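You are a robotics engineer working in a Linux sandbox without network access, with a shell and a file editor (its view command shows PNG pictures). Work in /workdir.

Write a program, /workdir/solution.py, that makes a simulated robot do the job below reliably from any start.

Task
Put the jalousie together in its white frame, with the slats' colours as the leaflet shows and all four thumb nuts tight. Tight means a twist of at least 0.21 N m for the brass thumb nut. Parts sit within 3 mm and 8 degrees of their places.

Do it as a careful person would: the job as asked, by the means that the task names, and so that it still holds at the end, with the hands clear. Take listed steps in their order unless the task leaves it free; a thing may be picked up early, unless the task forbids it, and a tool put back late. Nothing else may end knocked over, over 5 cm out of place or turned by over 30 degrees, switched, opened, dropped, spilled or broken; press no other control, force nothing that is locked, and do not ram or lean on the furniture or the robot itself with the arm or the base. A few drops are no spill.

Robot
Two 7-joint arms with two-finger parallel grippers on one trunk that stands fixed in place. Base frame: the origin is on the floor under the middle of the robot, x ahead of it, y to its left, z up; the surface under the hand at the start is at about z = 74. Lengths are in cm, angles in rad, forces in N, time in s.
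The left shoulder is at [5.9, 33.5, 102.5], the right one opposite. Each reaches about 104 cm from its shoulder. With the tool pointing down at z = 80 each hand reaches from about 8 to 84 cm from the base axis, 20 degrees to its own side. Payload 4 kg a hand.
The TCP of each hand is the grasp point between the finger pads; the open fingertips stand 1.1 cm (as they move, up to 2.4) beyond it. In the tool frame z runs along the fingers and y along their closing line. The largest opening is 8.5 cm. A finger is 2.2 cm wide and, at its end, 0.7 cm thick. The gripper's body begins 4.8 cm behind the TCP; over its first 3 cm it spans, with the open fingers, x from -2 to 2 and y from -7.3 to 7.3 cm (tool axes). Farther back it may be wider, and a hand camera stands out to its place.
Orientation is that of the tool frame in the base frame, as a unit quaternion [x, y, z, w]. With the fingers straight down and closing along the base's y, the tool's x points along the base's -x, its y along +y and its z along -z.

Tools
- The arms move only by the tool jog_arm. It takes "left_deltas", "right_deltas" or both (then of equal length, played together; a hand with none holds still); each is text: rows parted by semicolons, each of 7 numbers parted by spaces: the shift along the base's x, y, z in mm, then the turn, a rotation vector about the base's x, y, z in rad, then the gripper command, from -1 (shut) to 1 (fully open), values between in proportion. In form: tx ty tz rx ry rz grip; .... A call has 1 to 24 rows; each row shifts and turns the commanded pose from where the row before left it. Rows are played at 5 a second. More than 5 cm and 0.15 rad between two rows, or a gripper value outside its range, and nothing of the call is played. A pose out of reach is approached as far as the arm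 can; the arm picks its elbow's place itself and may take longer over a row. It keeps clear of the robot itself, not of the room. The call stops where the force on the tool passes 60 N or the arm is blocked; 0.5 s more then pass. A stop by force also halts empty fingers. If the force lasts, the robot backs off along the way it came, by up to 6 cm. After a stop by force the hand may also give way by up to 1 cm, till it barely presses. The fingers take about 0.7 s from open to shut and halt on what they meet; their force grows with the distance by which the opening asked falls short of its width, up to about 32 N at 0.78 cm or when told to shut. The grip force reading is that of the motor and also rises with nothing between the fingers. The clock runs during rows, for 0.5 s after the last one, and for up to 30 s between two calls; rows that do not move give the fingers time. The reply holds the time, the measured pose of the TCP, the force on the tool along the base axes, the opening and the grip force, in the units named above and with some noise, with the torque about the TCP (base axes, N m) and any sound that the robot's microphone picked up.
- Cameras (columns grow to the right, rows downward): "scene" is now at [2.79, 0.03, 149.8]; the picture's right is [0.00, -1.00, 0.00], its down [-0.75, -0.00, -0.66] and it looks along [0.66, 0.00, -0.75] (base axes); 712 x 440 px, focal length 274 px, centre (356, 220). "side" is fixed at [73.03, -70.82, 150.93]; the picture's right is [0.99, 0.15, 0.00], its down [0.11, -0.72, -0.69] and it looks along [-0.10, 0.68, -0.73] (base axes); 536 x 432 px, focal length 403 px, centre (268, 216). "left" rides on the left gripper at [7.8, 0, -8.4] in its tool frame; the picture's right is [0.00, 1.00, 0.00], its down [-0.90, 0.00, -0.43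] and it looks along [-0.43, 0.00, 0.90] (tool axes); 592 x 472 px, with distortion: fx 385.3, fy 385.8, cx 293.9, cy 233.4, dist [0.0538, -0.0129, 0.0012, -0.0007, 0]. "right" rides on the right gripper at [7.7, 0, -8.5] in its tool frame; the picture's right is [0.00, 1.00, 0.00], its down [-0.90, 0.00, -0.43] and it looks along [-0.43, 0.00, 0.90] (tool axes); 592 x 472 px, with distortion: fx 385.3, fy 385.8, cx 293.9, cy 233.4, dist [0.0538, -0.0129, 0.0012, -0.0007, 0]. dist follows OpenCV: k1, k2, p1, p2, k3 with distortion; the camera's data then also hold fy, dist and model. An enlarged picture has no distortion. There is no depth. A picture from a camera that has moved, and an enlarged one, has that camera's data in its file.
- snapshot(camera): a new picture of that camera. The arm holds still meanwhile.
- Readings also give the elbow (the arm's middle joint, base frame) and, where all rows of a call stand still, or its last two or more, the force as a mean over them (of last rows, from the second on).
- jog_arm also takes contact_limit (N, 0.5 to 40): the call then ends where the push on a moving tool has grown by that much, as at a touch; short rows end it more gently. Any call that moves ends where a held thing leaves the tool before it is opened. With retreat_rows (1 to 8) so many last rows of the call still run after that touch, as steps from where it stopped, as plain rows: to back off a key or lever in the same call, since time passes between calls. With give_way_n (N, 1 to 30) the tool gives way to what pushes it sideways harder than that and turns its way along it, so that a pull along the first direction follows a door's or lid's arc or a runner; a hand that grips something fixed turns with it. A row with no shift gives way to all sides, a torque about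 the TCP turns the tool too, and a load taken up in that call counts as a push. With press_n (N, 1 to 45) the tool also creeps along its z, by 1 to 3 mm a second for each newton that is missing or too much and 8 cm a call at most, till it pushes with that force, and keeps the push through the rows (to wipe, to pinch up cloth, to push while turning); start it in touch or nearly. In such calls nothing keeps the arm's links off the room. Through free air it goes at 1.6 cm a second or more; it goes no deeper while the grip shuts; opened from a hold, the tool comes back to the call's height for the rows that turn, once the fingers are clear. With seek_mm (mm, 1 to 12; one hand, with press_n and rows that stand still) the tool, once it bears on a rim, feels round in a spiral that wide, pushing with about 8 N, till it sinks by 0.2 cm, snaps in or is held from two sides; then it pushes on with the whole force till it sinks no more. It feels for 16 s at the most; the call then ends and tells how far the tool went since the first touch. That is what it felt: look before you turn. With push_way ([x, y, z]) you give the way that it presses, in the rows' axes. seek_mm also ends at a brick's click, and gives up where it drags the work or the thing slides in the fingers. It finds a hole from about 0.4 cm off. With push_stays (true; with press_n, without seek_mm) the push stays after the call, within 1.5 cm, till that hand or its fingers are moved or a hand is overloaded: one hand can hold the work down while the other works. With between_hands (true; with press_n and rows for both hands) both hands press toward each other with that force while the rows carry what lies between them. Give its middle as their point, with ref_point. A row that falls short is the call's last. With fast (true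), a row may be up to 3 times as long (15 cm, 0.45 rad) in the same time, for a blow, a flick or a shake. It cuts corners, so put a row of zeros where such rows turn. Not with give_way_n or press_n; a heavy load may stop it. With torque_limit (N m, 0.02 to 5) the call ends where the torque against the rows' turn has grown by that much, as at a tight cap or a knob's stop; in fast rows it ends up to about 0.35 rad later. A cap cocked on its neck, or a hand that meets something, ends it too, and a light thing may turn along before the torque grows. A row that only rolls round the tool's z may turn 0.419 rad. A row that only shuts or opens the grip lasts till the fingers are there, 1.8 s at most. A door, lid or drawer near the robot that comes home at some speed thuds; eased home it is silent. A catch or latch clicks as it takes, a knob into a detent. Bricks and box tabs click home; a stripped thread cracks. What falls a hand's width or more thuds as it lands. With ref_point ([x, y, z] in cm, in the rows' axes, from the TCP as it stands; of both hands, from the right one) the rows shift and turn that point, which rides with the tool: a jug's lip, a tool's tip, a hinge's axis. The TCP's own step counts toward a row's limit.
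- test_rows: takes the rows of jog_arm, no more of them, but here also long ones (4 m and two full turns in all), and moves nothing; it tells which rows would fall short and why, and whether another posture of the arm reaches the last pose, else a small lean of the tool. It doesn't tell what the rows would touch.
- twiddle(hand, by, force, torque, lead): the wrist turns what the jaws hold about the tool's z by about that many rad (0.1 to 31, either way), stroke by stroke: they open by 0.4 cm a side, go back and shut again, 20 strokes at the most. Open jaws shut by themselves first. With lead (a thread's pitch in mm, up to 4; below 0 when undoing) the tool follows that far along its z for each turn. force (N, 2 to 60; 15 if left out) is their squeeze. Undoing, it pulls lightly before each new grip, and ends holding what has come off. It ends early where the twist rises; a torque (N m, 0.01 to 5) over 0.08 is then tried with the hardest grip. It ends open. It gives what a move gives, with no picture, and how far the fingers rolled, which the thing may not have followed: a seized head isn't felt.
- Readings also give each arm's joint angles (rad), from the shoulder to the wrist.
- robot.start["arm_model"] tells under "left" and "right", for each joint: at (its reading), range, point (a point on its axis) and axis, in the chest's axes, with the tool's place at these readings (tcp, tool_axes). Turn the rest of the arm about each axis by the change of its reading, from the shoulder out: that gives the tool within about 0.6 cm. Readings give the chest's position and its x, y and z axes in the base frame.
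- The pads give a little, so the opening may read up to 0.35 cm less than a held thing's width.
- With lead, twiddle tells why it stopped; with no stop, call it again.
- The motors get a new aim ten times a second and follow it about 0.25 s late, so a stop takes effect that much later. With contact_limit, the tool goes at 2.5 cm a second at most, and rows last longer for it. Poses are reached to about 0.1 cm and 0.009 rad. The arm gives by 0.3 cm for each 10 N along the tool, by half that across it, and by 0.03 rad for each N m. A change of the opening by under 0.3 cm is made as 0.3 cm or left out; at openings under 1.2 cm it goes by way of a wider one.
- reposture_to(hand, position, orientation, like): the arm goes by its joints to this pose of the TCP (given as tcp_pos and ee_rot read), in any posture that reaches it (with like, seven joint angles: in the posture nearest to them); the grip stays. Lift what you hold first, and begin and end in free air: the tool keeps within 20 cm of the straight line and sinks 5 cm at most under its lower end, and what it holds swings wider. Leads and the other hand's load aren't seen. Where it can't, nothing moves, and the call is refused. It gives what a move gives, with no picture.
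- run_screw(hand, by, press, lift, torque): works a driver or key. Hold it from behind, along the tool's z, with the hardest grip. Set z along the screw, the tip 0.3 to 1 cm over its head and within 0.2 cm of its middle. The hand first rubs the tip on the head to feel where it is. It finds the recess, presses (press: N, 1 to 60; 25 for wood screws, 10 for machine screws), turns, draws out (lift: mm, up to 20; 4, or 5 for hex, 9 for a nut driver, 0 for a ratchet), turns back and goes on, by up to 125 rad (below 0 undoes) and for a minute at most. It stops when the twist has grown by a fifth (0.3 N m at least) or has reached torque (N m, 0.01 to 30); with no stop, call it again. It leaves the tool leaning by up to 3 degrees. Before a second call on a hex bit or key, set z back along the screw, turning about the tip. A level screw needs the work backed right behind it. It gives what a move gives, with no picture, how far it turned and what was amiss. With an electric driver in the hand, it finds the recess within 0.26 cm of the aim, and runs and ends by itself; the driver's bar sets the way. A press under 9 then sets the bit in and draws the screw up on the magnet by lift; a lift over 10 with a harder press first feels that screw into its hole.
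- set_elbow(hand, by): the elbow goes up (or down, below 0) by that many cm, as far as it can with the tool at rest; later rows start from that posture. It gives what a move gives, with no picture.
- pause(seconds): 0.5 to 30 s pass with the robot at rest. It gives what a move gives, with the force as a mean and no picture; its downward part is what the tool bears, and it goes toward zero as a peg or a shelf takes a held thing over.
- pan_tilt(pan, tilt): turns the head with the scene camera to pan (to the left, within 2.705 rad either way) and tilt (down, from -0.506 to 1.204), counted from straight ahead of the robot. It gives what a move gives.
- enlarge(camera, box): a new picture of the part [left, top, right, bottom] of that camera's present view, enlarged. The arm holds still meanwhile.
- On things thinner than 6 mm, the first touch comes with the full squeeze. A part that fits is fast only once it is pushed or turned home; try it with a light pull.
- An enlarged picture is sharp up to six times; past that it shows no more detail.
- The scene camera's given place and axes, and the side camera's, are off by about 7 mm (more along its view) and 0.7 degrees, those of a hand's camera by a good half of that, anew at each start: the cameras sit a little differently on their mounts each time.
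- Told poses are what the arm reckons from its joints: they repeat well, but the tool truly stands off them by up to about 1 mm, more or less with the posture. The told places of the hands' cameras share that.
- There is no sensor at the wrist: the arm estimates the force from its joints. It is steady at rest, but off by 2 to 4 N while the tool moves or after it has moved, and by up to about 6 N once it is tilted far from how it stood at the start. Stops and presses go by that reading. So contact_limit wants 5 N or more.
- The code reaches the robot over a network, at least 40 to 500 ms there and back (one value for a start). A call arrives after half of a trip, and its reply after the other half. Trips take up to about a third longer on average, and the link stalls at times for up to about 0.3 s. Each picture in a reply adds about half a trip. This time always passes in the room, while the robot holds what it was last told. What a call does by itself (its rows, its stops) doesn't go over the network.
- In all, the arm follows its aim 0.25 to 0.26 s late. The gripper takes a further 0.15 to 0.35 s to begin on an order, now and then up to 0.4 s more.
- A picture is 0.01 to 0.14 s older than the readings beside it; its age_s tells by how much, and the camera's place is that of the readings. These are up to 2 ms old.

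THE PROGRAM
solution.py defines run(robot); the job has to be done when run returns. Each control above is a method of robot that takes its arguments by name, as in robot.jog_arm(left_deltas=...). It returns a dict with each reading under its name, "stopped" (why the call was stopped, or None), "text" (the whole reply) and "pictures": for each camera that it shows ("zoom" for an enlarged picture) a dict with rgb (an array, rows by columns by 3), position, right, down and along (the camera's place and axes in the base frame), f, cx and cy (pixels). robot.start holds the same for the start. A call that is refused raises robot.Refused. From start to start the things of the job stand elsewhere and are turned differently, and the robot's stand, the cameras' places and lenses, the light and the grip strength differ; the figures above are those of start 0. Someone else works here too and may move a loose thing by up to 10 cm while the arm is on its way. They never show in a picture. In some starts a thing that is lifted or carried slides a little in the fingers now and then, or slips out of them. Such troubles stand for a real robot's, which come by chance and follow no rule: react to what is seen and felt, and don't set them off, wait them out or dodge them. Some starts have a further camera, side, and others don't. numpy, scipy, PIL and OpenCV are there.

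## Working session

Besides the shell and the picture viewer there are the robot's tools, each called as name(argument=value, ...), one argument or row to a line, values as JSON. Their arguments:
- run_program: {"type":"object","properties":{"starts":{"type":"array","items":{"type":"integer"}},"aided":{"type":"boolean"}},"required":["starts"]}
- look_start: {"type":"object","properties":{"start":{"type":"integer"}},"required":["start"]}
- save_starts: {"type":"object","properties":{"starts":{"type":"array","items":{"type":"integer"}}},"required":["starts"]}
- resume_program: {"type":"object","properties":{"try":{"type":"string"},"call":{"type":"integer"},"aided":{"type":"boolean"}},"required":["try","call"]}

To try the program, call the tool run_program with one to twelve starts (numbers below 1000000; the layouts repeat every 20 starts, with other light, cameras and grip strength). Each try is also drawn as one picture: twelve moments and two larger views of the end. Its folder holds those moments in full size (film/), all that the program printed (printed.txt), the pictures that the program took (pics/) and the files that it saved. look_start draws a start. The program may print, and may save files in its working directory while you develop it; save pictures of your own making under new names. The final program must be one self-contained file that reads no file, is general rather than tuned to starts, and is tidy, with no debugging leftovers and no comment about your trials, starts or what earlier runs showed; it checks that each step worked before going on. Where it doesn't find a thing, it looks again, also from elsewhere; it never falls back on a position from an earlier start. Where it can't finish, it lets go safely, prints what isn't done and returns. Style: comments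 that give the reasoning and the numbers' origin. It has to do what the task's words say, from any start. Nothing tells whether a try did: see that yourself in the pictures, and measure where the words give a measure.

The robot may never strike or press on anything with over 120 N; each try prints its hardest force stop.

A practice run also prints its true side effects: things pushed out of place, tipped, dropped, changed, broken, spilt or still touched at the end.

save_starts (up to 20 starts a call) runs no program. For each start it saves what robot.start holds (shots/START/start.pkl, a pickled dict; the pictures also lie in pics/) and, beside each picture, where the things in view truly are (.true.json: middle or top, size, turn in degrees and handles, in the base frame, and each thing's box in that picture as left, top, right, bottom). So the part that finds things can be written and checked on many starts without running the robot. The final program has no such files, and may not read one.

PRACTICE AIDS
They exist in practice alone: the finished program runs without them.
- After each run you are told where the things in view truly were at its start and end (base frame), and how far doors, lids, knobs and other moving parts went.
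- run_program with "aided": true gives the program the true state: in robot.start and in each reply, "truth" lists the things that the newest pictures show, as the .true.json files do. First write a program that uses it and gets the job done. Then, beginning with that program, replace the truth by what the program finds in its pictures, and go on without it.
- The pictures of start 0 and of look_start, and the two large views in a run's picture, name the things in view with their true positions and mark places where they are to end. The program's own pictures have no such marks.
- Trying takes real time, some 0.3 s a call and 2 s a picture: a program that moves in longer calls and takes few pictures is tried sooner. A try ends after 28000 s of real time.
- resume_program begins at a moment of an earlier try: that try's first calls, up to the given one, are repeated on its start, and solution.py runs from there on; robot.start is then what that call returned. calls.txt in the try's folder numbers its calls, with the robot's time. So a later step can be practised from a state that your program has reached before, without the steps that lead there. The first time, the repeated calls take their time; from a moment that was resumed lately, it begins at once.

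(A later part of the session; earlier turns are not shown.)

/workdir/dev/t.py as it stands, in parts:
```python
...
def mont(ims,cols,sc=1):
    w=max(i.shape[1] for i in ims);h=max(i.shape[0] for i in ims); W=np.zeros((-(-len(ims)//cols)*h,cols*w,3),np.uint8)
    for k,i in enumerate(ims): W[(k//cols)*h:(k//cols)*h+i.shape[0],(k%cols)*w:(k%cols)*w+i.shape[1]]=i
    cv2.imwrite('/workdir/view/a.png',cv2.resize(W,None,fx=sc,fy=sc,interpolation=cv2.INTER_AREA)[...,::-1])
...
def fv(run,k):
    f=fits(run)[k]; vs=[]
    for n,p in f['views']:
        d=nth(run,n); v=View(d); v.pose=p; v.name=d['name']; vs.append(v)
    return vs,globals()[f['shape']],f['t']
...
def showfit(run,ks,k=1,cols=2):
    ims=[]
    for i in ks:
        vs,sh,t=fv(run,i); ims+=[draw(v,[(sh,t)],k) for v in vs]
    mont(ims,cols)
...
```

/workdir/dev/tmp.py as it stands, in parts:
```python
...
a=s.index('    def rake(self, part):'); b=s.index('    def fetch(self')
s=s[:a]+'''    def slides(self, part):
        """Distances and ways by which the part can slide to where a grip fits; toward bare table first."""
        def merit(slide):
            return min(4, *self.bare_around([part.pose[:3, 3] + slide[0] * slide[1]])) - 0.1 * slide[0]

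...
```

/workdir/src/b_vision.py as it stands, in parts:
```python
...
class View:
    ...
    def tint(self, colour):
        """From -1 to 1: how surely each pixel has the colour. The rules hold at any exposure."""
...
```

```bash
cd /workdir && cat dev/t.py && cat dev/wrap.py && cat sl.sh lg.sh && ls runs/029_start213 | head -40
```

```text
import pickle,time,sys,json,glob,os
for f in ('a_geom','b_vision','c_arm','d_bench','e_find','f_job'): exec(open('/workdir/src/%s.py'%f).read())
np.set_printoptions(precision=2,suppress=True,linewidth=170)
def rd(n): return sorted(glob.glob('/workdir/runs/%s*'%n))[0]
def pic(run,name):
    p=glob.glob(rd(run)+'/pics/%s*.png'%name)[0]; d=json.load(open(p[:-4]+'.json')); d['rgb']=cv2.imread(p)[...,::-1].copy(); return d
def draw(v,items,k=1):
    im=cv2.resize(np.clip(v.image,0,255).astype(np.uint8),None,fx=k,fy=k,interpolation=cv2.INTER_CUBIC)
    for sh,t in items:
        s=sh.edges_seen(apply(inverse(t),v.eye)[None])[0]
        for p in v.project(apply(t,sh.edge[s]))[0]:
            if np.abs(p).max()<3000: cv2.circle(im,tuple(np.round(((p+.5)*k-.5)*16).astype(int)),12,(255,0,255),-1,cv2.LINE_AA,4)
    return im
def crop(v,items,p,r,size=300):
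    c=v.project(np.array(p,float))[0]; n=r*v.scale(np.array(p,float)); k=size/(2*n)
    M=np.array([[k,0,size/2-k*c[0]],[0,k,size/2-k*c[1]]]); im=cv2.warpAffine(np.clip(v.image,0,255).astype(np.uint8),M,(size,size),flags=cv2.INTER_CUBIC)
    for sh,t in items:
        s=sh.edges_seen(apply(inverse(t),v.eye)[None])[0]
        for q in v.project(apply(t,sh.edge[s]))[0]:
            if np.abs(q).max()<3000: cv2.circle(im,tuple(np.round((M@np.r_[q,1])*16).astype(int)),14,(255,0,255),-1,cv2.LINE_AA,4)
    return im
def mont(ims,cols,sc=1):
    w=max(i.shape[1] for i in ims);h=max(i.shape[0] for i in ims); W=np.zeros((-(-len(ims)//cols)*h,cols*w,3),np.uint8)
    for k,i in enumerate(ims): W[(k//cols)*h:(k//cols)*h+i.shape[0],(k%cols)*w:(k%cols)*w+i.shape[1]]=i
    cv2.imwrite('/workdir/view/a.png',cv2.resize(W,None,fx=sc,fy=sc,interpolation=cv2.INTER_AREA)[...,::-1])
def pics(run,names,cols=2,sc=1): mont([pic(run,n)['rgb'] for n in names],cols,sc)
def show(t): return None if t is None else np.r_[t[:3,3],Rotation.from_matrix(t[:3,:3]).as_euler('xyz',degrees=True)]
def rect(v,x0,x1,y0,y1,z,s):
    X,Y=np.meshgrid(np.arange(x1,x0,-1/s),np.arange(y1,y0,-1/s),indexing='ij'); uv=v.project(np.stack([X,Y,0*X+z],-1))[0].astype(np.float32)
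    return np.clip(cv2.remap(v.image,uv[...,0],uv[...,1],cv2.INTER_LINEAR),0,255).astype(np.uint8)
_P={}
def nth(run,n):
    if run not in _P: _P[run]=sorted([p for p in glob.glob(rd(run)+'/pics/*.png') if not os.path.basename(p).startswith('000_')],key=lambda p:int(os.path.basename(p).split('_')[0]))
    p=_P[run][n-1]; d=json.load(open(p[:-4]+'.json')); d['rgb']=cv2.imread(p)[...,::-1].copy(); d['name']=os.path.basename(p); return d
_F={}
def fits(run):
    if run not in _F: _F[run]=pickle.load(open(rd(run)+'/fits.pkl','rb'))
    return _F[run]
def fv(run,k):
    f=fits(run)[k]; vs=[]
    for n,p in f['views']:
        d=nth(run,n); v=View(d); v.pose=p; v.name=d['name']; vs.append(v)
    return vs,globals()[f['shape']],f['t']
def state(run,name='end'):
    def dec(o):
        if isinstance(o,list): return [dec(x) for x in o]
        if isinstance(o,dict) and '_t' in o:
            x=object.__new__(globals()[o.pop('_t')]); x.__dict__.update(o)
            if isinstance(x,Part): x.kind={'slat':SLAT,'batten':BATTEN,'nut':NUT}[x.kind]
            if isinstance(x,View): x.image=x.image.astype(np.float32)
            return x
        if isinstance(o,dict): return {k:dec(v) for k,v in o.items()}
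        return o
    d=dec(pickle.load(open(rd(run)+'/%s.pkl'%name,'rb'))); j=object.__new__(Job); j.__dict__.update(d['st']); j.link=object.__new__(Link); j.link.last=d['last']
    j.arms=[]
    for a in d['arms']: x=object.__new__(Arm); x.__dict__.update(a); x.link=j.link; j.arms.append(x)
    j.left,j.right=j.arms; return j
def showfit(run,ks,k=1,cols=2):
    ims=[]
    for i in ks:
        vs,sh,t=fv(run,i); ims+=[draw(v,[(sh,t)],k) for v in vs]
    mont(ims,cols)
def callpic(run,n):
    p=glob.glob(rd(run)+'/pics/%03d_*.png'%n)[0]; d=json.load(open(p[:-4]+'.json')); d['rgb']=cv2.imread(p)[...,::-1].copy(); return d,os.path.basename(p)[:-4].split('_')[1]
def replay(run,upto='get_ready'):
    """A Job whose get_ready is replayed from a plain run's pictures."""
    base=state('018_start21','s07'); j=object.__new__(Job); j.__dict__.update(base.__dict__)
    j.frame=j.bare=None; j.table=74.; j.fixtures=[]; j.mounts={c:np.eye(4) for c in('scene','left','right')}
    j.slats=[Part(SLAT,c) for c in('yellow','teal') for _ in range(4)]; j.battens=[Part(BATTEN,'white') for _ in range(2)]; j.nuts=[Part(NUT,'yellow') for _ in range(4)]
    j.numbers=sorted(int(os.path.basename(p).split('_')[0]) for p in glob.glob(rd(run)+'/pics/*.png') if not os.path.basename(p).startswith('000')); j.at=0
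    def get(n):
        d,cam=callpic(run,n); cam='scene' if cam=='zoom' else cam; blind=[]
        if cam!='scene':
            arm=getattr(j,cam); blind=gripper(WIDE).placed(View(d).told@inverse(arm.camera))
        v=View(d,j.mounts[cam],blind); v.n=n; return v
    def nxt(*a,**k):
        j.at=min(n for n in j.numbers if n>j.at); return get(j.at)
    calls=[int(l.split()[0]) for l in open(rd(run)+'/calls.txt') if l.split()[-1] in('snapshot','enlarge')]
    j.get=lambda c:get(j.numbers[calls.index(c)]); j.snap=j.zoom=j.look=nxt; j.look_twice=lambda *a:[nxt(),nxt()]; j.park=lambda *a:None; j.link.call=lambda *a,**k:None
    j.calibrate(); j.map_table(); j.colours=j.read_leaflet(); j.find_stock(j.battens,ON_TRAY,TRAY); j.find_stock(j.slats,IN_RACK,RACK)
    return j
def bycall(run,cs,cols=3,sc=0.7):
    numbers=sorted(int(os.path.basename(p).split('_')[0]) for p in glob.glob(rd(run)+'/pics/*.png') if not os.path.basename(p).startswith('000'))
    calls=[int(l.split()[0]) for l in open(rd(run)+'/calls.txt') if l.split()[-1] in('snapshot','enlarge')]
    ims=[]
    for c in cs:
        im=callpic(run,numbers[calls.index(c)])[0]['rgb']; im=cv2.resize(im,(592,int(im.shape[0]*592/im.shape[1]))); cv2.putText(im,str(c),(5,30),0,1,(255,0,255),2); ims.append(im)
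    mont(ims,cols,sc)


# ======================================================================== dev wrapper
import pickle, time, sys, traceback, os, warnings
warnings.filterwarnings('ignore',message='Gimbal')
np.set_printoptions(precision=2, suppress=True, linewidth=200)
LOG=open('log.txt','w'); J=None; NPIC=[0]; FITS=[]; NCALL=[0]
def L(*a):
    print('%6.1f'%(J.link.last['time_s'] if J else 0),*a,file=LOG,flush=True)
def sh(t): return 'None' if t is None else '%s%s'%(t[:3,3].round(2),Rotation.from_matrix(t[:3,:3]).as_euler('xyz',degrees=True).round(1))
def truth(kind,t):
    T=[x for x in (J.link.last.get('truth') or []) if kind in x['name']]
    if not T or t is None: return ''
    x=min(T,key=lambda x:np.linalg.norm(x['centre']-t[:3,3])); return 'TRUE %s yaw %s tilt %s err %s'%(x['centre'],x['yaw'],x['tilt'],t[:3,3]-x['centre'])
def after(cls,name,fn):
    old=getattr(cls,name)
    def new(self,*a,**k):
        t0=time.process_time(); r=old(self,*a,**k); fn(self,r,time.process_time()-t0,*a,**k); return r
    setattr(cls,name,new)
def _call(s,r,dt,control,**k):
    NCALL[0]+=1
    if control in('snapshot','enlarge'): NPIC[0]+=1
    if r.get('stopped'): L('  STOP',r['stopped'][:110])
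    extra=[l for l in r['text'].split('\n') if any(w in l.lower() for w in('sound','heard','microph','thud','crack','click'))]
    if extra: L('  SOUND',extra)
after(Link,'call',_call)
after(View,'__init__',lambda s,r,dt,*a,**k:setattr(s,'n',NPIC[0]))
LASTQ=[None]
def _q(s,r,dt,t):
    LASTQ[0]=(len(FITS),[v.n for v in s.views],np.round(r,2).tolist())
    FITS.append(dict(views=[(v.n,v.pose.copy()) for v in s.views],shape=[k for k in('FRAME','SLAT_SHAPE','BATTEN_SHAPE','NUT_SHAPE') if globals()[k] is s.shape][0],t=t,q=r))
after(Fit,'quality',_q)
after(Finder,'detect',lambda s,r,dt,part,*a,**k:L('  detect',part.kind.name,sh(r),LASTQ[0],'%.1fs'%dt,truth(part.kind.name,r)))
after(Finder,'frame_in',lambda s,r,dt,*a:L('  frame_in',sh(r),LASTQ[0]))
after(Finder,'register',lambda s,r,dt,v,*a:L('  register',step(s.frame,FITS[-1]['t'])*[1,1,1,57.3,57.3,57.3],LASTQ[0]))
after(Finder,'calibrate',lambda s,r,dt:L('CAL',sh(s.frame),{k:sh(m) for k,m in s.mounts.items()},truth('frame',s.frame)))
after(Finder,'read_leaflet',lambda s,r,dt:L('LEAFLET',r))
after(Finder,'blobs',lambda s,r,dt,v,p:L('  blobs',p.kind.name,v.n,[np.median(b,axis=0).round(0).tolist() for b in r[:8]]))
def _plan(s,r,dt,part,start,*a,**k):
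    if start is not part.pose and dt<0.5: return
    L('  plan',part.kind.name,start[:3,3].round(1),'%.1fs'%dt,r and '%s cost %.1f w %.1f grip %s skew %.0f goal %s'%(r.arm.name,r.cost,r.grip.width,sh(r.grip.tool@DOWN),apart(r.skew,np.eye(4))[1],sh(r.goal.poses[0])))
after(Bench,'plan',_plan)
def _feel(s,r,dt,t,**k): L('  feel',s.name,'short %.2f'%r,'err',step(t,s.pose)*[1,1,1,57.3,57.3,57.3],'F',s.reading('ft_force'),'q',s.reading('joint angles').round(1),truth(s.held.kind.name,s.pose@s.grasp) if s.held else '')
after(Arm,'feel',_feel)
after(Arm,'can_follow',lambda s,r,dt,p:r or L('  CANNOT FOLLOW',s.name,sh(s.aim),sh(p[-1]),s.reading('joint angles')))
after(Arm,'swing_to',lambda s,r,dt,t:np.allclose(t,s.home) or L('  SWING',s.name,sh(t),s.reading('joint angles')))
after(Handler,'close_on',lambda s,r,dt,arm,part,plan:L('  held',arm.name,'gap',arm.gap,arm.reading('gripper_force'),truth(part.kind.name,arm.pose@arm.grasp)))
after(Handler,'push_home',lambda s,r,dt,*a:L('  pushed home, felt %.2f'%r))
after(Handler,'check_seat',lambda s,r,dt,*a:L('  seat off %.2f'%r))
_g=Handler.gauge
def gauge(s,arm):
    b=arm.pose@arm.grasp; r=_g(s,arm); a=arm.pose@arm.grasp; L('  gauge',step(b,a)*[1,1,1,57.3,57.3,57.3],LASTQ[0],truth(arm.held.kind.name,a)); return r
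Handler.gauge=gauge
_pl=Arm.play
DROP=None; RNG=np.random.default_rng(0); DROPS=[0]
def play(s,poses,gaps=(),**k):
    fr=sys._getframe(1)
    if DROP and s.held and fr.f_code.co_name=='move' and fr.f_back.f_code.co_name=='travel' and DROPS[0]>0 and RNG.random()<DROP:
        DROPS[0]-=1; n=int(RNG.integers(0,max(1,min(EARLY,len(poses)-2)))); poses=(list(poses)+[poses[-1]]*4)[:n+4]
        L('  INJECT',s.held.kind.name,s.name,'row',n,sh(poses[min(n+1,len(poses)-1)]@s.grasp))
        return _pl(s,poses+[poses[-1]]*2,[0]*n+[s.width+0.5]*5+[0],**k)
    if fr.f_code.co_name=='screw' and len(poses)==1: L('  creep',step(poses[0],s.pose)*[1,1,1,57.3,57.3,57.3])
    r=_pl(s,poses,gaps,**k)
    if fr.f_code.co_name=='wind':
        if s.gap>2.57 or s.asked==0 or not r or np.abs(s.reading('ft_force')).max()>9: L('  stroke',len(poses),r,'T',s.reading('torque'),'F',s.reading('ft_force'),'gap',s.gap,s.reading('gripper_force'),truth('nut',s.pose)[:46])
    elif len(poses)==3 and all(p is poses[0] for p in poses): L('  still T',s.reading('torque'),'F',s.reading('ft_force'),'gap',s.gap)
    if not r and 'contact_limit' not in k: L('  NOT ARRIVED',s.name,sh(s.pose),sh(poses[-1]),s.reading('joint angles'),repr(s.link.last['text'][:300]))
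    return r
Arm.play=play
after(Finder,'follow_frame',lambda s,r,dt:L('  frame',sh(s.frame),LASTQ[0]))
def dump(name):
    st={k:v for k,v in J.__dict__.items() if k not in('link','left','right','arms')}
    arms=[{k:v for k,v in a.__dict__.items() if k!='link'} for a in J.arms]
    def enc(o):
        if isinstance(o,Part): return dict(o.__dict__,kind=o.kind.name,_t='Part')
        if isinstance(o,Solid): return dict(o.__dict__,_t='Solid')
        if isinstance(o,View): return dict(o.__dict__,cache={},blind=[],image=o.image.astype(np.uint8),_t='View')
        if isinstance(o,list): return [enc(x) for x in o]
        if isinstance(o,dict): return {k:enc(v) for k,v in o.items()}
        return o
    pickle.dump(enc(dict(st=st,arms=arms,call=NCALL[0],last={k:v for k,v in J.link.last.items() if k not in('pictures','arm_model')})),open(name+'.pkl','wb'))
def restore(robot,path):
    def dec(o):
        if isinstance(o,list): return [dec(x) for x in o]
        if isinstance(o,dict) and '_t' in o:
            x=object.__new__(globals()[o.pop('_t')]); x.__dict__.update(o)
            if isinstance(x,Part): x.kind={'slat':SLAT,'batten':BATTEN,'nut':NUT}[x.kind]
            if isinstance(x,View): x.image=x.image.astype(np.float32)
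            return x
        if isinstance(o,dict): return {k:dec(v) for k,v in o.items()}
        return o
    d=dec(pickle.load(open(path,'rb'))); j=object.__new__(Job); j.__dict__.update(d['st']); j.link=Link(robot); j.link.last={**d['last'],**robot.start}
    j.arms=[]
    for a in d['arms']: x=object.__new__(Arm); x.__dict__.update(a); x.link=j.link; j.arms.append(x)
    j.left,j.right=j.arms; NCALL[0]=d['call']; return j
def run(robot):
    global J
    J=restore(robot,RESUME) if RESUME else Job(robot)
    global RNG; RNG=np.random.default_rng(int(abs(robot.start['left_tcp_pos'][0])*1000)+SEED)
    steps=sum(J.stages(),[]); todo=list(range(FIRST,len(steps))) if ONLY is None else ONLY; ok=True
    try:
        if HOOK: HOOK(J,steps)
        for i in todo:
            name,action=steps[i]; dump('s%02d'%i); L('STEP',i,name,'call',NCALL[0]); DROPS[0]=NDROP*int(i>=DROPFROM)
            if i in PLACES: place_drop(i,*PLACES[i])
            def act():
                try: action()
                except Trouble as e: L('TROUBLE',e); raise
            if not J.attempt(name,act): ok=False; print('FAILED',name)
        dump('end'); L('END call',NCALL[0]); J.attempt('away',J.stand_down)
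    except Exception: L(traceback.format_exc()); print(traceback.format_exc().strip().split("\n")[-1][:200]); ok=False
    pickle.dump(FITS,open('fits.pkl','wb')); print('done' if ok else 'NOT DONE','t',J.link.last['time_s'],'pics',NPIC[0])
EARLY=99; NDROP=1; DROPFROM=0; SEED=0; RESUME=None; FIRST=0; ONLY=None; HOOK=None
def once(s,n,a):
    a(); return True
after(Finder,'best_of',lambda s,r,dt,part,*a,**k:L('  best_of',part.kind.name,sh(r),LASTQ[0],'%.1fs'%dt,truth(part.kind.name,r)))
after(Handler,'fingertips_at',lambda s,r,dt,part,points,ways:L('  fingertip',r and (r[0].name,sh(r[1])),ways[-1]))
PLACES={}
def place_drop(i,x,y,roll,yaw):
    try:
        if i<=8: part=J.next_part([s for s in J.slats if s.colour==J.colours[i-1]],J.frame[:3,3]); grips=FACE_GRIPS
        elif i<=10: J.spot_nuts(); part=J.next_part(J.battens,J.frame[:3,3]); grips=BATTEN_GRIPS
        else: J.spot_nuts(); part=J.next_part([n for n in J.nuts if n.pose is not None],J.frame[:3,3]); grips=WRENCH_GRIPS
        t=J.frame@shift(x+RNG.normal()*.4,y+RNG.normal()*.3,-3)@turn('z',yaw+RNG.normal()*3)@turn('x',roll)
        while J.room(apply(t,part.kind.shape.skin),J.solids(part))<1.0 or J.room(apply(t@grips[0].tool,gripper(3).skin),J.solids(part))<1.0: t=moved(t,.3*UP)
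        plan=J.fetch(part,[Goal(0,[t]),Goal(0,[t@turn('z',180)])],grips,J.arms); arm=plan.arm
        J.travel(arm,tool_for(arm,plan.goal.poses[0])); arm.let_go(); L('  INJECT placed',sh(inverse(J.frame)@part.pose)); arm.jaws(arm.width+1); part.lose(); arm.move(arm.aim@back(4))
    except Trouble as e: L('  placing failed',e)
    J.stand_down(); J.map_table()
#!/bin/bash
# usage: sl.sh run t0 t1 [width] : compact log between two times
awk -v a=$2 -v b=$3 '$1+0>=a && $1+0<=b && /^ *[0-9]/' /workdir/runs/$1/log.txt | grep -v "${5:-register\|frame_in}" | sed 's/ q \[[^]]*\]//; s/err \[[^]]*\] F/F/; s/  */ /g; s/stopped in row/row/; s/; the commanded.*//; s/the force on the tool changed by as much as was asked/touch/; s/\[ /[/g' | cut -c1-${4:-150}
#!/bin/bash
# usage: lg.sh run-prefix [grep pattern]
for d in /workdir/runs/$1*; do echo "== $d"; grep -E "${2:-STEP|TROUBLE|STOP|SOUND|SWING|CANNOT|NOT ARR|Error|seat|END}" $d/log.txt | cut -c1-${3:-170}; done
calls.txt
end.pkl
film
film.png
fits.pkl
log.txt
pics
printed.txt
s00.pkl
s01.pkl
s02.pkl
s03.pkl
s04.pkl
s05.pkl
s06.pkl
s09.pkl
s10.pkl
solution.py
```

```bash
cd /workdir && cat src/b_vision.py
```

```text
# ----------------------------------------------------------------------------------- vision

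FAR = 1000.0        # the depth of a pixel that shows no known solid


class View:
    """A picture with its camera. mount corrects the told place, in the camera's own axes."""

    def __init__(self, picture, mount=np.eye(4), blind=()):
        u, _, v = np.linalg.svd(np.c_[picture["right"], picture["down"], picture["along"]])
        self.told = pose(picture["position"], u @ v)
        self.pose = self.told @ mount
        self.focal = np.array([picture["f"], picture.get("fy") or picture["f"]], float)
        self.centre = np.array([picture["cx"], picture["cy"]]) - 0.5    # pixel corner to middle
        self.dist = picture.get("dist")
        self.image = cv2.GaussianBlur(picture["rgb"].astype(np.float32), (0, 0), 0.8)
        self.height, self.width = self.image.shape[:2]
        self.blind = list(blind)        # the robot's own solids, as they stood for this picture
        self.cache = {}

    @property
    def eye(self):
        return self.pose[:3, 3]

    def project(self, points):
        """Pixels and depths of points."""
        local = (points - self.eye) @ self.pose[:3, :3]
        depth = np.maximum(local[..., 2], 0.01)
        x, y = local[..., 0] / depth, local[..., 1] / depth
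        if self.dist is not None:
            k1, k2, p1, p2, k3 = self.dist
            r2 = np.minimum(x * x + y * y, 1.5)     # the polynomial holds inside the picture only
            gain = 1 + r2 * (k1 + r2 * (k2 + r2 * k3))
            x, y = (x * gain + 2 * p1 * x * y + p2 * (r2 + 2 * x * x),
                    y * gain + 2 * p2 * x * y + p1 * (r2 + 2 * y * y))
        return np.stack([x, y], -1) * self.focal + self.centre, depth

    def rays(self, pixels):
        """Directions through pixels, scaled to unit depth."""
        flat = (np.asarray(pixels, float) - self.centre) / self.focal
        if self.dist is not None:
            flat = cv2.undistortPoints(flat.reshape(-1, 1, 2), np.eye(3), np.array(self.dist)).reshape(flat.shape)
        return np.concatenate([flat, np.ones_like(flat[..., :1])], -1) @ self.pose[:3, :3].T

    def at_height(self, pixels, z):
        rays = self.rays(pixels)
        return self.eye + rays * ((z - self.eye[2]) / rays[..., 2:])

    def index(self, pixels):
        """Rows and columns of pixels, and which of them lie in the picture."""
        u, v = pixels[..., 0], pixels[..., 1]
        inside = (u > 2) & (u < self.width - 3) & (v > 2) & (v < self.height - 3)
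        return np.where(inside, v + 0.5, 0).astype(int), np.where(inside, u + 0.5, 0).astype(int), inside

    def scale(self, point):
        """Pixels to the cm at a point."""
        return self.focal[0] / np.linalg.norm(point - self.eye)

    def depths(self, solids):
        """The depth of the nearest solid at each pixel, worked out at every third one and widened."""
        rays = self.rays(np.stack(np.meshgrid(np.arange(1, self.width + 2, 3), np.arange(1, self.height + 2, 3)), -1))
        ways, depth = unit(rays), np.full(rays.shape[:2], FAR, np.float32)
        for solid in solids:
            to = solid.centre - self.eye
            near = ways @ to >= np.sqrt(to @ to - solid.radius ** 2) if to @ to > solid.radius ** 2 else depth > 0
            if solid.distance(self.eye) > 0:
                depth[near] = np.minimum(depth[near], solid.entry(self.eye, rays[near]))
        return cv2.erode(depth, np.ones((3, 3))).repeat(3, 0).repeat(3, 1)[:self.height, :self.width]

    def tint(self, colour):
        """From -1 to 1: how surely each pixel has the colour. The rules hold at any exposure."""
        if colour not in self.cache:
            r, g, b = np.moveaxis(self.image, -1, 0) + 4
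            if colour == "teal":        # red is 0.2 to 0.7 of green in teal, over 0.8 of it in the table
                sure = np.minimum((0.68 - r / g) / 0.12, (b / g - 0.66) / 0.14)
            elif colour == "white":     # no hue, and lighter than the picture's middle grey
                grey = self.image.mean(-1)
                sure = np.minimum((0.25 - np.abs(r - b) / g) / 0.06, (grey / np.median(grey) - 1.0) / 0.15)
            else:                       # blue is 0.55 red - 18 in the wood, 0.4 red - 40 in paint and brass
                red = np.maximum(r, g / 0.8)    # as it would be if it weren't clipped
                most_blue = np.maximum(0.5 * red - 33, 0.03 * red + 5)
                sure = np.minimum((most_blue - b) / 10, (0.24 - np.abs(g / r - 0.77)) / 0.05)
            self.cache[colour] = np.clip(sure, -1, 1)
        return self.cache[colour]

    def may_be(self, colour):
        """The pixels that aren't clearly of another colour. Shade and glare leave little but the hue."""
        r, g, b = np.moveaxis(self.image, -1, 0) + 4
        return {"teal": r < 0.8 * g, "yellow": (b < 0.8 * r) & (g < 1.05 * r), "white": np.abs(r - b) < 0.3 * g}[colour]

    def edge_maps(self, reach):
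        """For 8 directions of an edge's normal: from 0 to 1, whether one lies within reach pixels."""
        if "edges" not in self.cache:
            gx, gy = (cv2.Sobel(self.image, -1, *order, scale=1 / 8) for order in ((1, 0), (0, 1)))
            split = ((gx * gx - gy * gy) + 2j * gx * gy).mean(-1)
            power = np.abs(split)       # half strength at 3 grey levels a pixel, thrice the grain
            self.cache["edges"] = [(power / (power + 9) * np.maximum(np.cos(np.angle(split) - k * np.pi / 4), 0) ** 2)
                                   .astype(np.float32) for k in range(8)]
        disc = cv2.getStructuringElement(cv2.MORPH_ELLIPSE, (2 * int(reach / 2) + 1,) * 2)
        blur = max(reach / 2, 0.5)
        return np.array([cv2.GaussianBlur(cv2.dilate(edges, disc), (0, 0), blur) for edges in self.cache["edges"]])

    def find_edges(self, points, pieces, reach):
        """Across each drawn edge sample, the nearest strong edge: its pixel, normal, and if found."""
        start = self.project(points)[0]
        along = unit(self.project(points + 0.1 * pieces)[0] - start)
        normal = along[:, ::-1] * (-1, 1)
        offsets = np.arange(-np.ceil(reach) - 1, np.ceil(reach) + 1.1, 0.5)
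        profile = 0
        for side in (-1.5, 0, 1.5):     # three lines side by side calm the grain
            grid = (start[:, None] + offsets[:, None] * normal[:, None] + side * along[:, None]).astype(np.float32)
            profile = profile + cv2.remap(self.image, grid[..., 0], grid[..., 1], cv2.INTER_LINEAR) / 3
        slope = np.sqrt(((profile[:, 2:] - profile[:, :-2]) ** 2).mean(-1))
        before, peak, after = slope[:, :-2], slope[:, 1:-1], slope[:, 2:]
        is_edge = (peak >= before) & (peak > after) & (peak > 2)        # twice the grain
        merit = is_edge * np.minimum(peak, 12) / (1 + (offsets[2:-2] / reach) ** 2)
        best = np.arange(len(points)), merit.argmax(1)
        bend = np.minimum(before[best] - 2 * peak[best] + after[best], -1e-6)
        found = offsets[2:-2][best[1]] + 0.25 * (before[best] - after[best]) / bend
        return start + found[:, None] * normal, normal, merit[best] > 0


class Fit:
    """Matches one shape to some views. solids may hide it; twins are those of its own colour."""

    def __init__(self, views, shape, colour, solids=(), twins=()):
        self.views, self.shape, self.colour = views, shape, colour
        self.depths = [view.depths(list(solids) + view.blind) for view in views]
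        # Colour that a twin accounts for is no sign of this thing.
        self.tints = [np.minimum(view.tint(colour), view.depths(twins) == FAR) for view in views]

    def look_up(self, view, depths, points):
        """Pixels of points, their rows and columns, and which of them are in plain sight."""
        pixels, depth = view.project(points)
        rows, columns, inside = view.index(pixels)
        return pixels, rows, columns, inside & (depth < depths[rows, columns] - 0.1)

    def score(self, poses, maps):
        """How well each pose (families x members) explains edges and colour; about 1 at best."""
        shape, total = self.shape, 0
        axes, places = poses[..., :3, :3].swapaxes(-1, -2), poses[..., None, :3, 3]
        for view, depths, (edges, tint) in zip(self.views, self.depths, maps):
            eyes = np.einsum("nij,nj->ni", axes[:, 0], view.eye - places[:, 0, 0])
            seen, areas = shape.edges_seen(eyes), shape.faces_seen(eyes)
            some = seen.any(0)
            points = shape.edge[some] @ axes + places
            pixels, rows, columns, free = self.look_up(view, depths, points)
            way = view.project(points[:, :1] + shape.piece[some] @ axes[:, :1])[0] - pixels[:, :1]
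            bins = np.round(np.arctan2(way[..., 1], way[..., 0]) * 8 / np.pi + 4).astype(int) % 8
            length = np.linalg.norm(way, axis=-1) / view.scale(places[0, 0, 0]) * seen[:, None, some]
            # A hidden sample counts nothing; one in sight gains only above a third of a full edge.
            total = total + (free * length * (edges[bins, rows, columns] - 0.35)).sum(-1) / self.outline
            some = areas.any(0)
            _, rows, columns, free = self.look_up(view, depths, shape.face[some] @ axes + places)
            total = total + (free * areas[:, None, some] * tint[rows, columns]).sum(-1) / shape.area.sum() * 2
        return total / len(self.views)

    @property
    def outline(self):
        return np.linalg.norm(self.shape.piece, axis=1).sum() / 2

    def maps(self, reach, near):
        """Edge and colour maps that forgive an error of reach cm at the point near."""
        pixels = [min(reach * view.scale(near), 24) for view in self.views]
        return [(view.edge_maps(n), cv2.GaussianBlur(tint, (0, 0), max(n / 2, 0.5)))
                for view, tint, n in zip(self.views, self.tints, pixels)]

    def search(self, seeds, reach, level=False, keep=24):
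        """Climb from the best seeds (families x members, reach cm apart); poses, the best first.

        With level, the thing only slides and swivels as on a table.
        """
        random = np.random.default_rng(0)
        near = seeds[..., :3, 3].mean((0, 1))
        maps = self.maps(reach, near)
        chunks = np.array_split(seeds, min(len(seeds), 1 + seeds[..., 0, 0].size // 3000))
        scores = np.concatenate([self.score(chunk, maps) for chunk in chunks])
        poses = self.distinct(seeds.reshape(-1, 4, 4), scores.ravel(), reach, keep)
        # A turn's step is sized to move the farthest corner as much as a shift's does.
        levers = np.array([np.linalg.norm(np.delete(self.shape.corners, k, 1), axis=1).max() for k in range(3)])
        sizes = np.r_[1, 1, 0, 0, 0, 1 / levers.max()] if level else np.r_[1, 1, 1, 1 / levers]
        while reach > 0.06:
            for _ in range(3):
                steps = random.normal(size=(len(poses), 32, 6)) * sizes * reach * 0.5
                steps[:, 0] = 0
                if level:
                    steps = (steps.reshape(len(poses), -1, 3) @ poses[:, :3, :3]).reshape(steps.shape)
                tries = poses[:, None] @ twist(steps)
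                scores = self.score(tries, maps)
                poses, scores = tries[np.arange(len(poses)), scores.argmax(1)], scores.max(1)
            reach *= 0.6
            poses, maps = self.distinct(poses, scores, reach, keep), self.maps(reach, near)
        return poses

    def distinct(self, poses, scores, gap, count):
        """The best poses, leaving out those that put the shape where a better one does."""
        kept, clouds = [], np.empty((0,) + self.shape.corners.shape)
        for i in np.argsort(-scores)[:40 * count]:
            corners = apply(poses[i], self.shape.corners)
            if not (np.linalg.norm(clouds[:, :, None] - corners, axis=-1).min(-1).max(-1) < gap).any():
                kept.append(poses[i])
                clouds = np.concatenate([clouds, corners[None]])
                if len(kept) == count:
                    break
        return np.array(kept)

    def matches(self, t, reach):
        """For each view: the edge samples in sight, and where the picture has their edges."""
        for view, depths in zip(self.views, self.depths):
            points = apply(t, self.shape.edge)
            use = self.shape.edges_seen(apply(inverse(t), view.eye)[None])[0] & self.look_up(view, depths, points)[3]
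            if use.any():
                yield view, self.shape.edge[use], *view.find_edges(
                    points[use], self.shape.piece[use] @ t[:3, :3].T, max(1.2, reach * view.scale(t[:3, 3])))

    def adjust(self, guess, slack, level=False, reaches=(0.2, 0.12, 0.07, 0.04)):
        """Least squares on the edges. slack: how far the guess may be off, in three shifts and three
        turns, along the thing's own axes or, with level, along the base's."""
        sizes = np.r_[slack[:3], np.radians(slack[3:])]

        def place(x):
            return stepped(guess, x * sizes) if level else guess @ twist(x * sizes)

        def misses(x):
            gaps = self.gaps(place(x), matches)
            # Cauchy's loss at half a pixel: a wrong edge hardly pulls. The slack acts as a prior.
            return np.r_[np.sign(gaps) * np.sqrt(np.log1p((gaps / 0.5) ** 2)), x]

        best = np.zeros(6)
        for reach in reaches:
            matches = list(self.matches(place(best), reach))
            best = least_squares(misses, best, max_nfev=15).x
        return place(best)

    def in_jaws(self, tool, grasp):
        """The pose of a thing that was gripped at grasp: it can only have slid and swung along the pads."""
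        across = np.abs(grasp[1, :3]) > 0.4
        slack = np.r_[np.where(across, 0.1, 0.2), np.where(across, 2.0, 0.4)]
        slides = [shift(x, 0, z) for x in np.arange(-1.2, 1.3, 0.3) for z in np.arange(-0.3, 1.3, 0.3)]
        swings = [shift(z=1.5) @ turn("y", a) @ shift(z=-1.5) for a in range(-24, 25, 3)]       # about the pads
        seeds = np.array([[tool @ slide @ swing @ grasp for slide in slides] for swing in swings])
        near = (tool @ grasp)[:3, 3]
        scores = self.score(seeds, self.maps(0.25, near))
        starts = seeds[np.arange(len(swings)), scores.argmax(1)][scores.max(1) > scores.max() - 0.08]
        found = np.array([self.adjust(t, slack) for t in (tool @ grasp, *starts)])
        # The fingers shade the colours, so the edges decide. A slide has to explain them a little better.
        scores = self.score(found[:, None], [(edges, 0 * tint) for edges, tint in self.maps(0.04, near)])[:, 0]
        best = found[(scores - np.array([apart(t, tool @ grasp) for t in found]) @ (0.03, 0.002)).argmax()]
        if len(self.views) == 1:    # blur makes a thing seem up to 2 mm nearer or farther
            ray = unit(near - self.views[0].eye)
            best = moved(best, -np.clip((best[:3, 3] - near) @ ray, -0.2, 0.2) * ray)
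        return best

    @staticmethod
    def gaps(t, matches):
        return np.concatenate([[]] + [((view.project(apply(t, points))[0] - found) * normal).sum(1)[ok]
                                      for view, points, found, normal, ok in matches])

    def quality(self, t):
        """The shares of edge samples in sight that meet an edge, and of face samples that may have the colour."""
        met = drawn = shown = tinted = 0
        for match in self.matches(t, 0.06):
            met += (np.abs(self.gaps(t, [match])) < max(1.0, 0.05 * match[0].scale(t[:3, 3]))).sum()
            drawn += len(match[1])
        for view, depths in zip(self.views, self.depths):
            _, rows, columns, free = self.look_up(view, depths, apply(t, self.shape.face))
            areas = self.shape.faces_seen(apply(inverse(t), view.eye)[None])[0] * free
            shown, tinted = shown + areas.sum(), tinted + areas @ view.may_be(self.colour)[rows, columns]
        # The floors keep a thing that is all but out of sight from passing.
        return met / max(drawn, 0.1 * len(self.shape.edge)), tinted / max(shown, 0.01 * self.shape.area.sum())


def grid_of(t, reach_x, reach_y, gap, yaws=(0,)):
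    """Seeds round the pose t: one family for each yaw, its members shifted over a level grid."""
    shifts = [(x, y, 0, 0, 0, 0) for x in spread(-reach_x, reach_x, gap) for y in spread(-reach_y, reach_y, gap)]
    shifts.sort(key=np.linalg.norm)
    return np.array([twist(shifts) @ stepped(t, np.r_[0, 0, 0, 0, 0, np.radians(yaw)]) for yaw in yaws])
```

```bash
cd /workdir && ./sl.sh 029_start213 300 400 170 | head -50; cat > dev/q20.py <<'E'
exec(open('/workdir/dev/t.py').read())
showfit('029_start213',[117,131,142],1,2)
E
python dev/q20.py; python - <<'E'
import cv2
im=cv2.imread('/workdir/view/a.png'); cv2.imwrite('/workdir/view/a.png',cv2.resize(im,None,fx=.8,fy=.8,interpolation=cv2.INTER_AREA))
E
```

```text
 304.8 feel left short 0.04 F [-2.5 0.8 1.5] 
 306.0 held left gap 0.61 39.9 TRUE [65.5, 16.5, 76.8] yaw -90.0 tilt 0 err [-0.17 -0.07 -0.18]
 308.2 feel left short 0.03 F [-2. -0.5 -2. ] TRUE [65.5, 16.5, 79.8] yaw -90.0 tilt 0 err [-0.19 0.01 -0.18]
 311.9 INJECT placed [1.88 7.24 2.93][19.9 0. 5. ]
 320.0 frame [63.89 -5.45 78.24][-0. -0. 0.2] (103, [46], [0.89, 0.91])
 320.0 blobs slat 48 [[66.0, 2.0, 76.0]]
 327.1 detect slat None (117, [49, 50], [0.44, 0.65]) 8.3s 
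 342.1 blobs slat 51 [[66.0, 1.0, 76.0], [50.0, -20.0, 76.0]]
 348.9 detect slat None (131, [52, 53], [0.43, 0.6]) 7.1s 
 368.0 detect slat None (142, [54, 55], [0.44, 0.53]) 8.3s 
 382.1 blobs slat 56 [[67.0, 2.0, 77.0]]
 388.5 detect slat None (155, [57, 58], [0.53, 1.0]) 8.3s 
```

View /workdir/view/a.png

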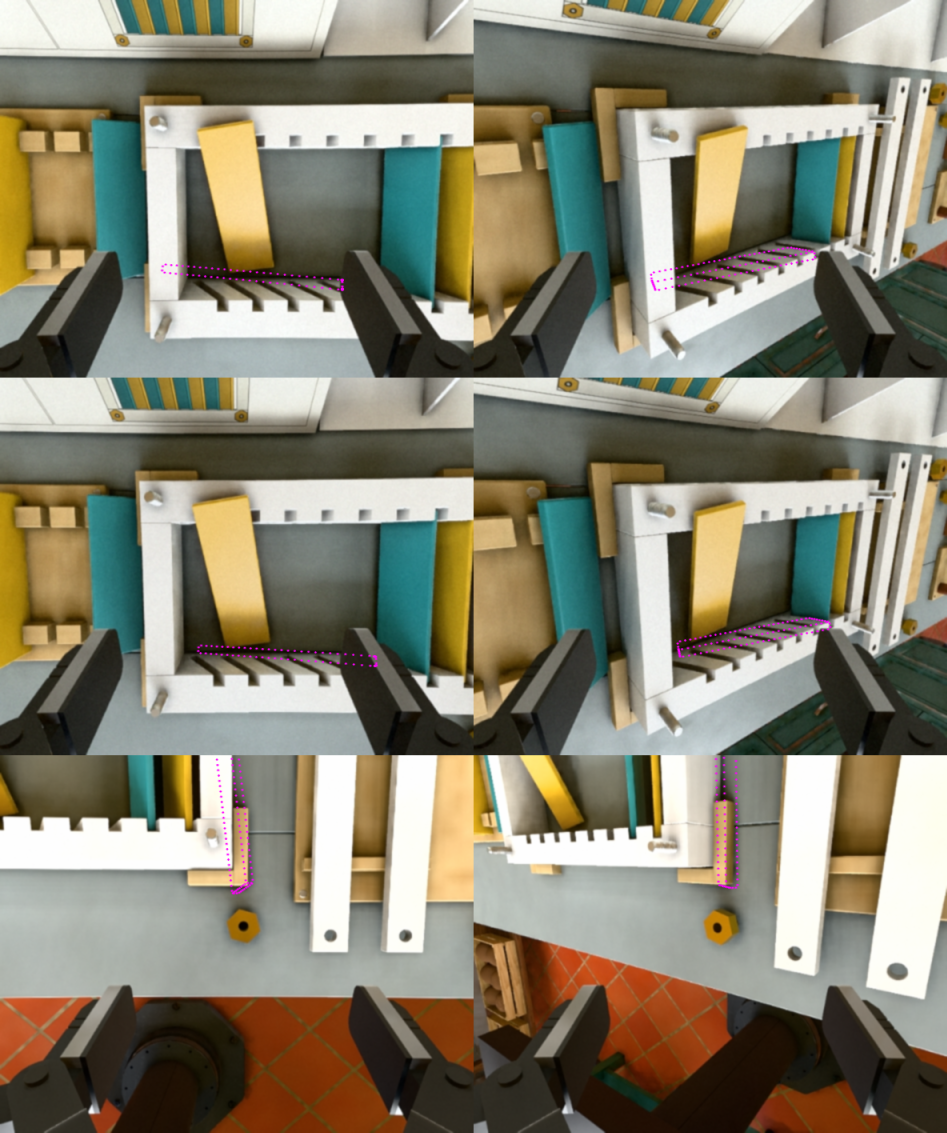

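```bash
cd /workdir && cat > dev/q20.py <<'E'
exec(open('/workdir/dev/t.py').read())
vs,sh,t=fv('029_start213',117)
for v in vs:
    im=v.image
    print(v.name)
v=vs[0]
for (x,y) in [(285,175),(295,230),(305,290),(312,325),(80,250),(40,175),(215,125),(15,250),(575,270),(20,140)]:
    print((x,y),v.image[y,x].round(0),v.tint('yellow')[y,x].round(2))
mont([np.dstack([((v.tint('yellow')+1)*127).astype(np.uint8)]*3) for v in vs],2,0.8)
E
python dev/q20.py
```

```text
250_left.png
253_left.png
(285, 175) [249. 211. 124.] -1.0
(295, 230) [250. 218. 144.] -1.0
(305, 290) [247. 208. 126.] -1.0
(312, 325) [134.  98.  12.] 1.0
(80, 250) [194. 161. 103.] -1.0
(40, 175) [203. 167. 106.] -1.0
(215, 125) [108.  78.  25.] -0.63
(15, 250) [192. 151.  19.] 1.0
(575, 270) [176. 142.  19.] 1.0
(20, 140) [137. 103.  41.] -0.75
```

View /workdir/view/a.png

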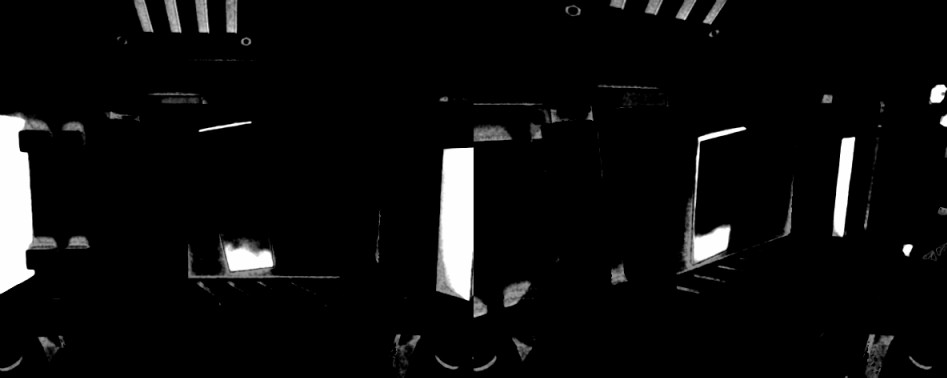

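```bash
cd /workdir && ./sl.sh 029_start213 400 720 150 | grep -E "detect|blobs|TROUBLE|STEP" | head -60
```

```text
 403.6 blobs slat 59 [[66.0, -54.0, 76.0], [47.0, -41.0, 76.0], [50.0, -20.0, 76.0], [69.0, -47.0, 76.0], [74.0, -41.0, 76.0]]
 408.4 detect slat [65. -58.06 75.21][91.7 4.5 90.9] (168, [60, 61], [0.68, 1.0]) 6.4s TRUE [64.1, -15.0, 76.3] yaw -90.0 tilt 35 err [0.9 -43.06 -1.0
 419.7 detect slat [64.98 -58.03 75.2 ][-91.7 -4.7 -89.2] (169, [62], [0.72, 1.0]) 0.3s TRUE [64.1, -15.0, 76.3] yaw -90.0 tilt 35 err [0.88 -43.03 -1
 425.8 TROUBLE the fingers met something beside the slat
 437.6 detect slat [65.43 19.19 76.66][-0.3 0. -0. ] (171, [65], [0.97, 1.0]) 0.3s TRUE [65.5, 19.1, 76.8] yaw -90.0 tilt 0 err [-0.07 0.09 -0.14]
 466.3 STEP 4 slat 4 call 242
 478.3 detect slat [65.35 29.99 76.68][0.1 0.1 -0. ] (178, [70], [1.0, 1.0]) 0.3s TRUE [65.5, 29.9, 76.8] yaw -90.0 tilt 0 err [-0.15 0.09 -0.12]
 503.4 blobs slat 73 [[62.0, -22.0, 76.0]]
 509.4 detect slat [64.04 -22.38 75.09][100.4 -1.1 0.2] (198, [74, 75], [0.83, 1.0]) 7.5s TRUE [64.2, -22.4, 74.9] yaw -89.0 tilt 71 err [-0.16 0.02 0
 509.4 TROUBLE the slat lies where no grip fits
 528.0 detect slat [65.32 32.7 76.76][0.5 0.1 -0. ] (200, [78], [0.97, 1.0]) 0.4s TRUE [65.5, 32.6, 76.8] yaw -90.0 tilt 0 err [-0.18 0.1 -0.04]
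 560.8 detect slat [48.23 -5.7 75.95][-0. -0.1 90.3] (201, [79], [0.97, 1.0]) 0.4s TRUE [48.4, -5.7, 76.0] yaw -180.0 tilt 0 err [-0.17 0. -0.05]
 588.4 STEP 5 slat 5 call 308
 598.5 detect slat [65.29 21.91 76.63][0.7 -0.1 -0. ] (208, [84], [1.0, 1.0]) 0.3s TRUE [65.5, 21.8, 76.8] yaw -90.0 tilt 0 err [-0.21 0.11 -0.17]
 620.6 blobs slat 87 [[63.0, 10.0, 77.0], [67.0, 1.0, 76.0]]
 627.2 detect slat [64.3 10.53 76.2 ][112.1 -0.3 0.2] (230, [88, 89], [0.94, 0.97]) 7.7s TRUE [64.5, 10.4, 76.2] yaw -90.0 tilt 68 err [-0.2 0.13 -0. 
 627.2 TROUBLE the slat lies where no grip fits
 650.4 detect slat [64.33 10.53 76.15][112. -0. -0.] (250, [92, 93], [0.94, 0.97]) 3.8s TRUE [64.5, 10.4, 76.2] yaw -90.0 tilt 68 err [-0.17 0.13 -0.0
 650.4 TROUBLE the slat lies where no grip fits
 669.8 detect slat None (264, [96, 97], [0.45, 1.0]) 5.0s 
 679.1 blobs slat 98 [[66.0, -55.0, 76.0], [70.0, -47.0, 76.0], [73.0, -41.0, 76.0]]
 684.1 detect slat [72.37 -62.7 76.36][91.4 0.2 90. ] (275, [99, 100], [0.64, 1.0]) 10.3s TRUE [64.2, -22.4, 74.9] yaw -89.0 tilt 71 err [8.17 -40.3 1
 699.2 detect slat [72.35 -62.77 76.33][-91.5 -0.1 -90. ] (276, [101], [0.7, 1.0]) 0.5s TRUE [64.2, -22.4, 74.9] yaw -89.0 tilt 71 err [8.15 -40.37 1.
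 705.6 TROUBLE the fingers met something beside the slat
 718.3 detect slat [64.31 10.55 76.2 ][67.9 0.2 -179.9] (297, [104, 105], [0.94, 0.97]) 4.0s TRUE [64.5, 10.4, 76.2] yaw -90.0 tilt 68 err [-0.19 0.15
```

```bash
cd /workdir && cat > dev/q20.py <<'E'
exec(open('/workdir/dev/t.py').read())
showfit('029_start213',[168,264,275],1,2)
im=cv2.imread('/workdir/view/a.png'); cv2.imwrite('/workdir/view/a.png',cv2.resize(im,None,fx=.75,fy=.75,interpolation=cv2.INTER_AREA))
E
python dev/q20.py; cat dev/q10.py; cat dev/q14.py
```

```text
exec(open('/workdir/dev/t.py').read())
import re
from multiprocessing import Pool
def cases(run):
    go=False
    for l in open(rd(run)+'/log.txt'):
        if re.search('STEP [1-9]',l): go=True
        m=re.search(r'detect (\w+) .* \((\d+), \[\d+, \d+\].*TRUE (\[.*?\]) yaw (\S+) tilt (\d+)',l)
        if m and go: yield run,m[1],int(m[2]),np.array(eval(m[3])),int(m[5])
def one(c):
    run,kind,k,p,true=c; j=state(run,'end'); vs,sh,t=fv(run,k)
    arm=j.left if 'left' in vs[0].name else j.right
    for v in vs: v.blind=gripper(8.5).placed(v.told@inverse(arm.camera))
    for q in j.slats+j.battens+j.nuts: q.pose=None
    part={'nut':j.nuts,'slat':j.slats,'batten':j.battens}[kind][0]
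    if kind=='slat': part.colour=max(('yellow','teal'),key=lambda c:Fit(vs,sh,c).quality(t)[1])
    near=t[:3,3]+.2+part.kind.reach*np.array(list(itertools.product((0,-1,1),repeat=3)))
    Q=[]; oq=Fit.quality; Fit.quality=lambda s,t:(Q.append(oq(s,t)),Q[-1])[1]
    t0=time.time(); r=j.detect(part,vs,np.array([pose(x) for x in near])@part.kind.turns[:,None],part.kind.reach)
    f=lambda t:np.array([np.nan]*2) if t is None else np.r_[(angle(t[:3,2],UP) if kind=='nut' else min(angle(t[:3,2],UP),angle(t[:3,2],-UP)))-true,t[2,3]-p[2]]
    Fit.quality=oq
    return c,np.r_[f(t),f(r),Q[-1]],time.time()-t0
C=[c for run in sys.argv[1:] for c in cases(run)]
R=Pool(os.cpu_count()).map(one,C)
for c,e,dt in R:
    if not (np.abs(e)<(5,.25,1.5,.15,2,2)).all(): print(c[0][4:],*c[1:],e)
E=np.array([r[1] for r in R]); print(len(R),np.sqrt(np.nanmean(E**2,0)),np.mean([r[2] for r in R]))
exec(open('/workdir/dev/t.py').read())
R='027_start210'; j=state(R,'s09'); vs,sh,t=fv(R,121)
arm=j.left if 'left' in vs[0].name else j.right
for v in vs: v.blind=gripper(8.5).placed(v.told@inverse(arm.camera))
j.battens[1].pose=fv(R,88)[2]; b=j.battens[0]; b.lose()
for c in ((67.46,-22.05,82.85),(64.95,-27.5,77.9),(64,-28,78),(66,-26,79),(68,-22,79.5)):
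    near=np.array(c)+np.array(list(itertools.product((0,-1,1),repeat=3))); t0=time.time()
    r=j.detect(b,vs,np.array([pose(x) for x in near])@BATTEN.turns[:,None],1.0,least=.62); print(show(r),r is not None and j.fit(b,vs).quality(r),time.time()-t0)
for R,k in (('027_start208',118),('027_start210',88),('027_start211',87)):
    j=state(R,'end'); b=[x for x in j.battens if not x.fitted][0]; b.pose=fv(R,k)[2]
    spots=list(enumerate(itertools.islice(j.spots(b,b.pose[:3,3]),3))); t0=time.time()
    p=j.plan(b,b.pose,j.rests(b,spots,BATTEN_RESTS),ALL_GRIPS['batten'],j.arms,skews=j.skews(b)); print(R,[s[1][:2,3] for s in spots],time.time()-t0)
    if p: print(p.arm.name,p.cost,show(p.grip.tool@DOWN),apart(p.skew,np.eye(4))[1],(b.pose@p.flip@p.grip.tool)[:3,3],show(p.goal.poses[0]))
```

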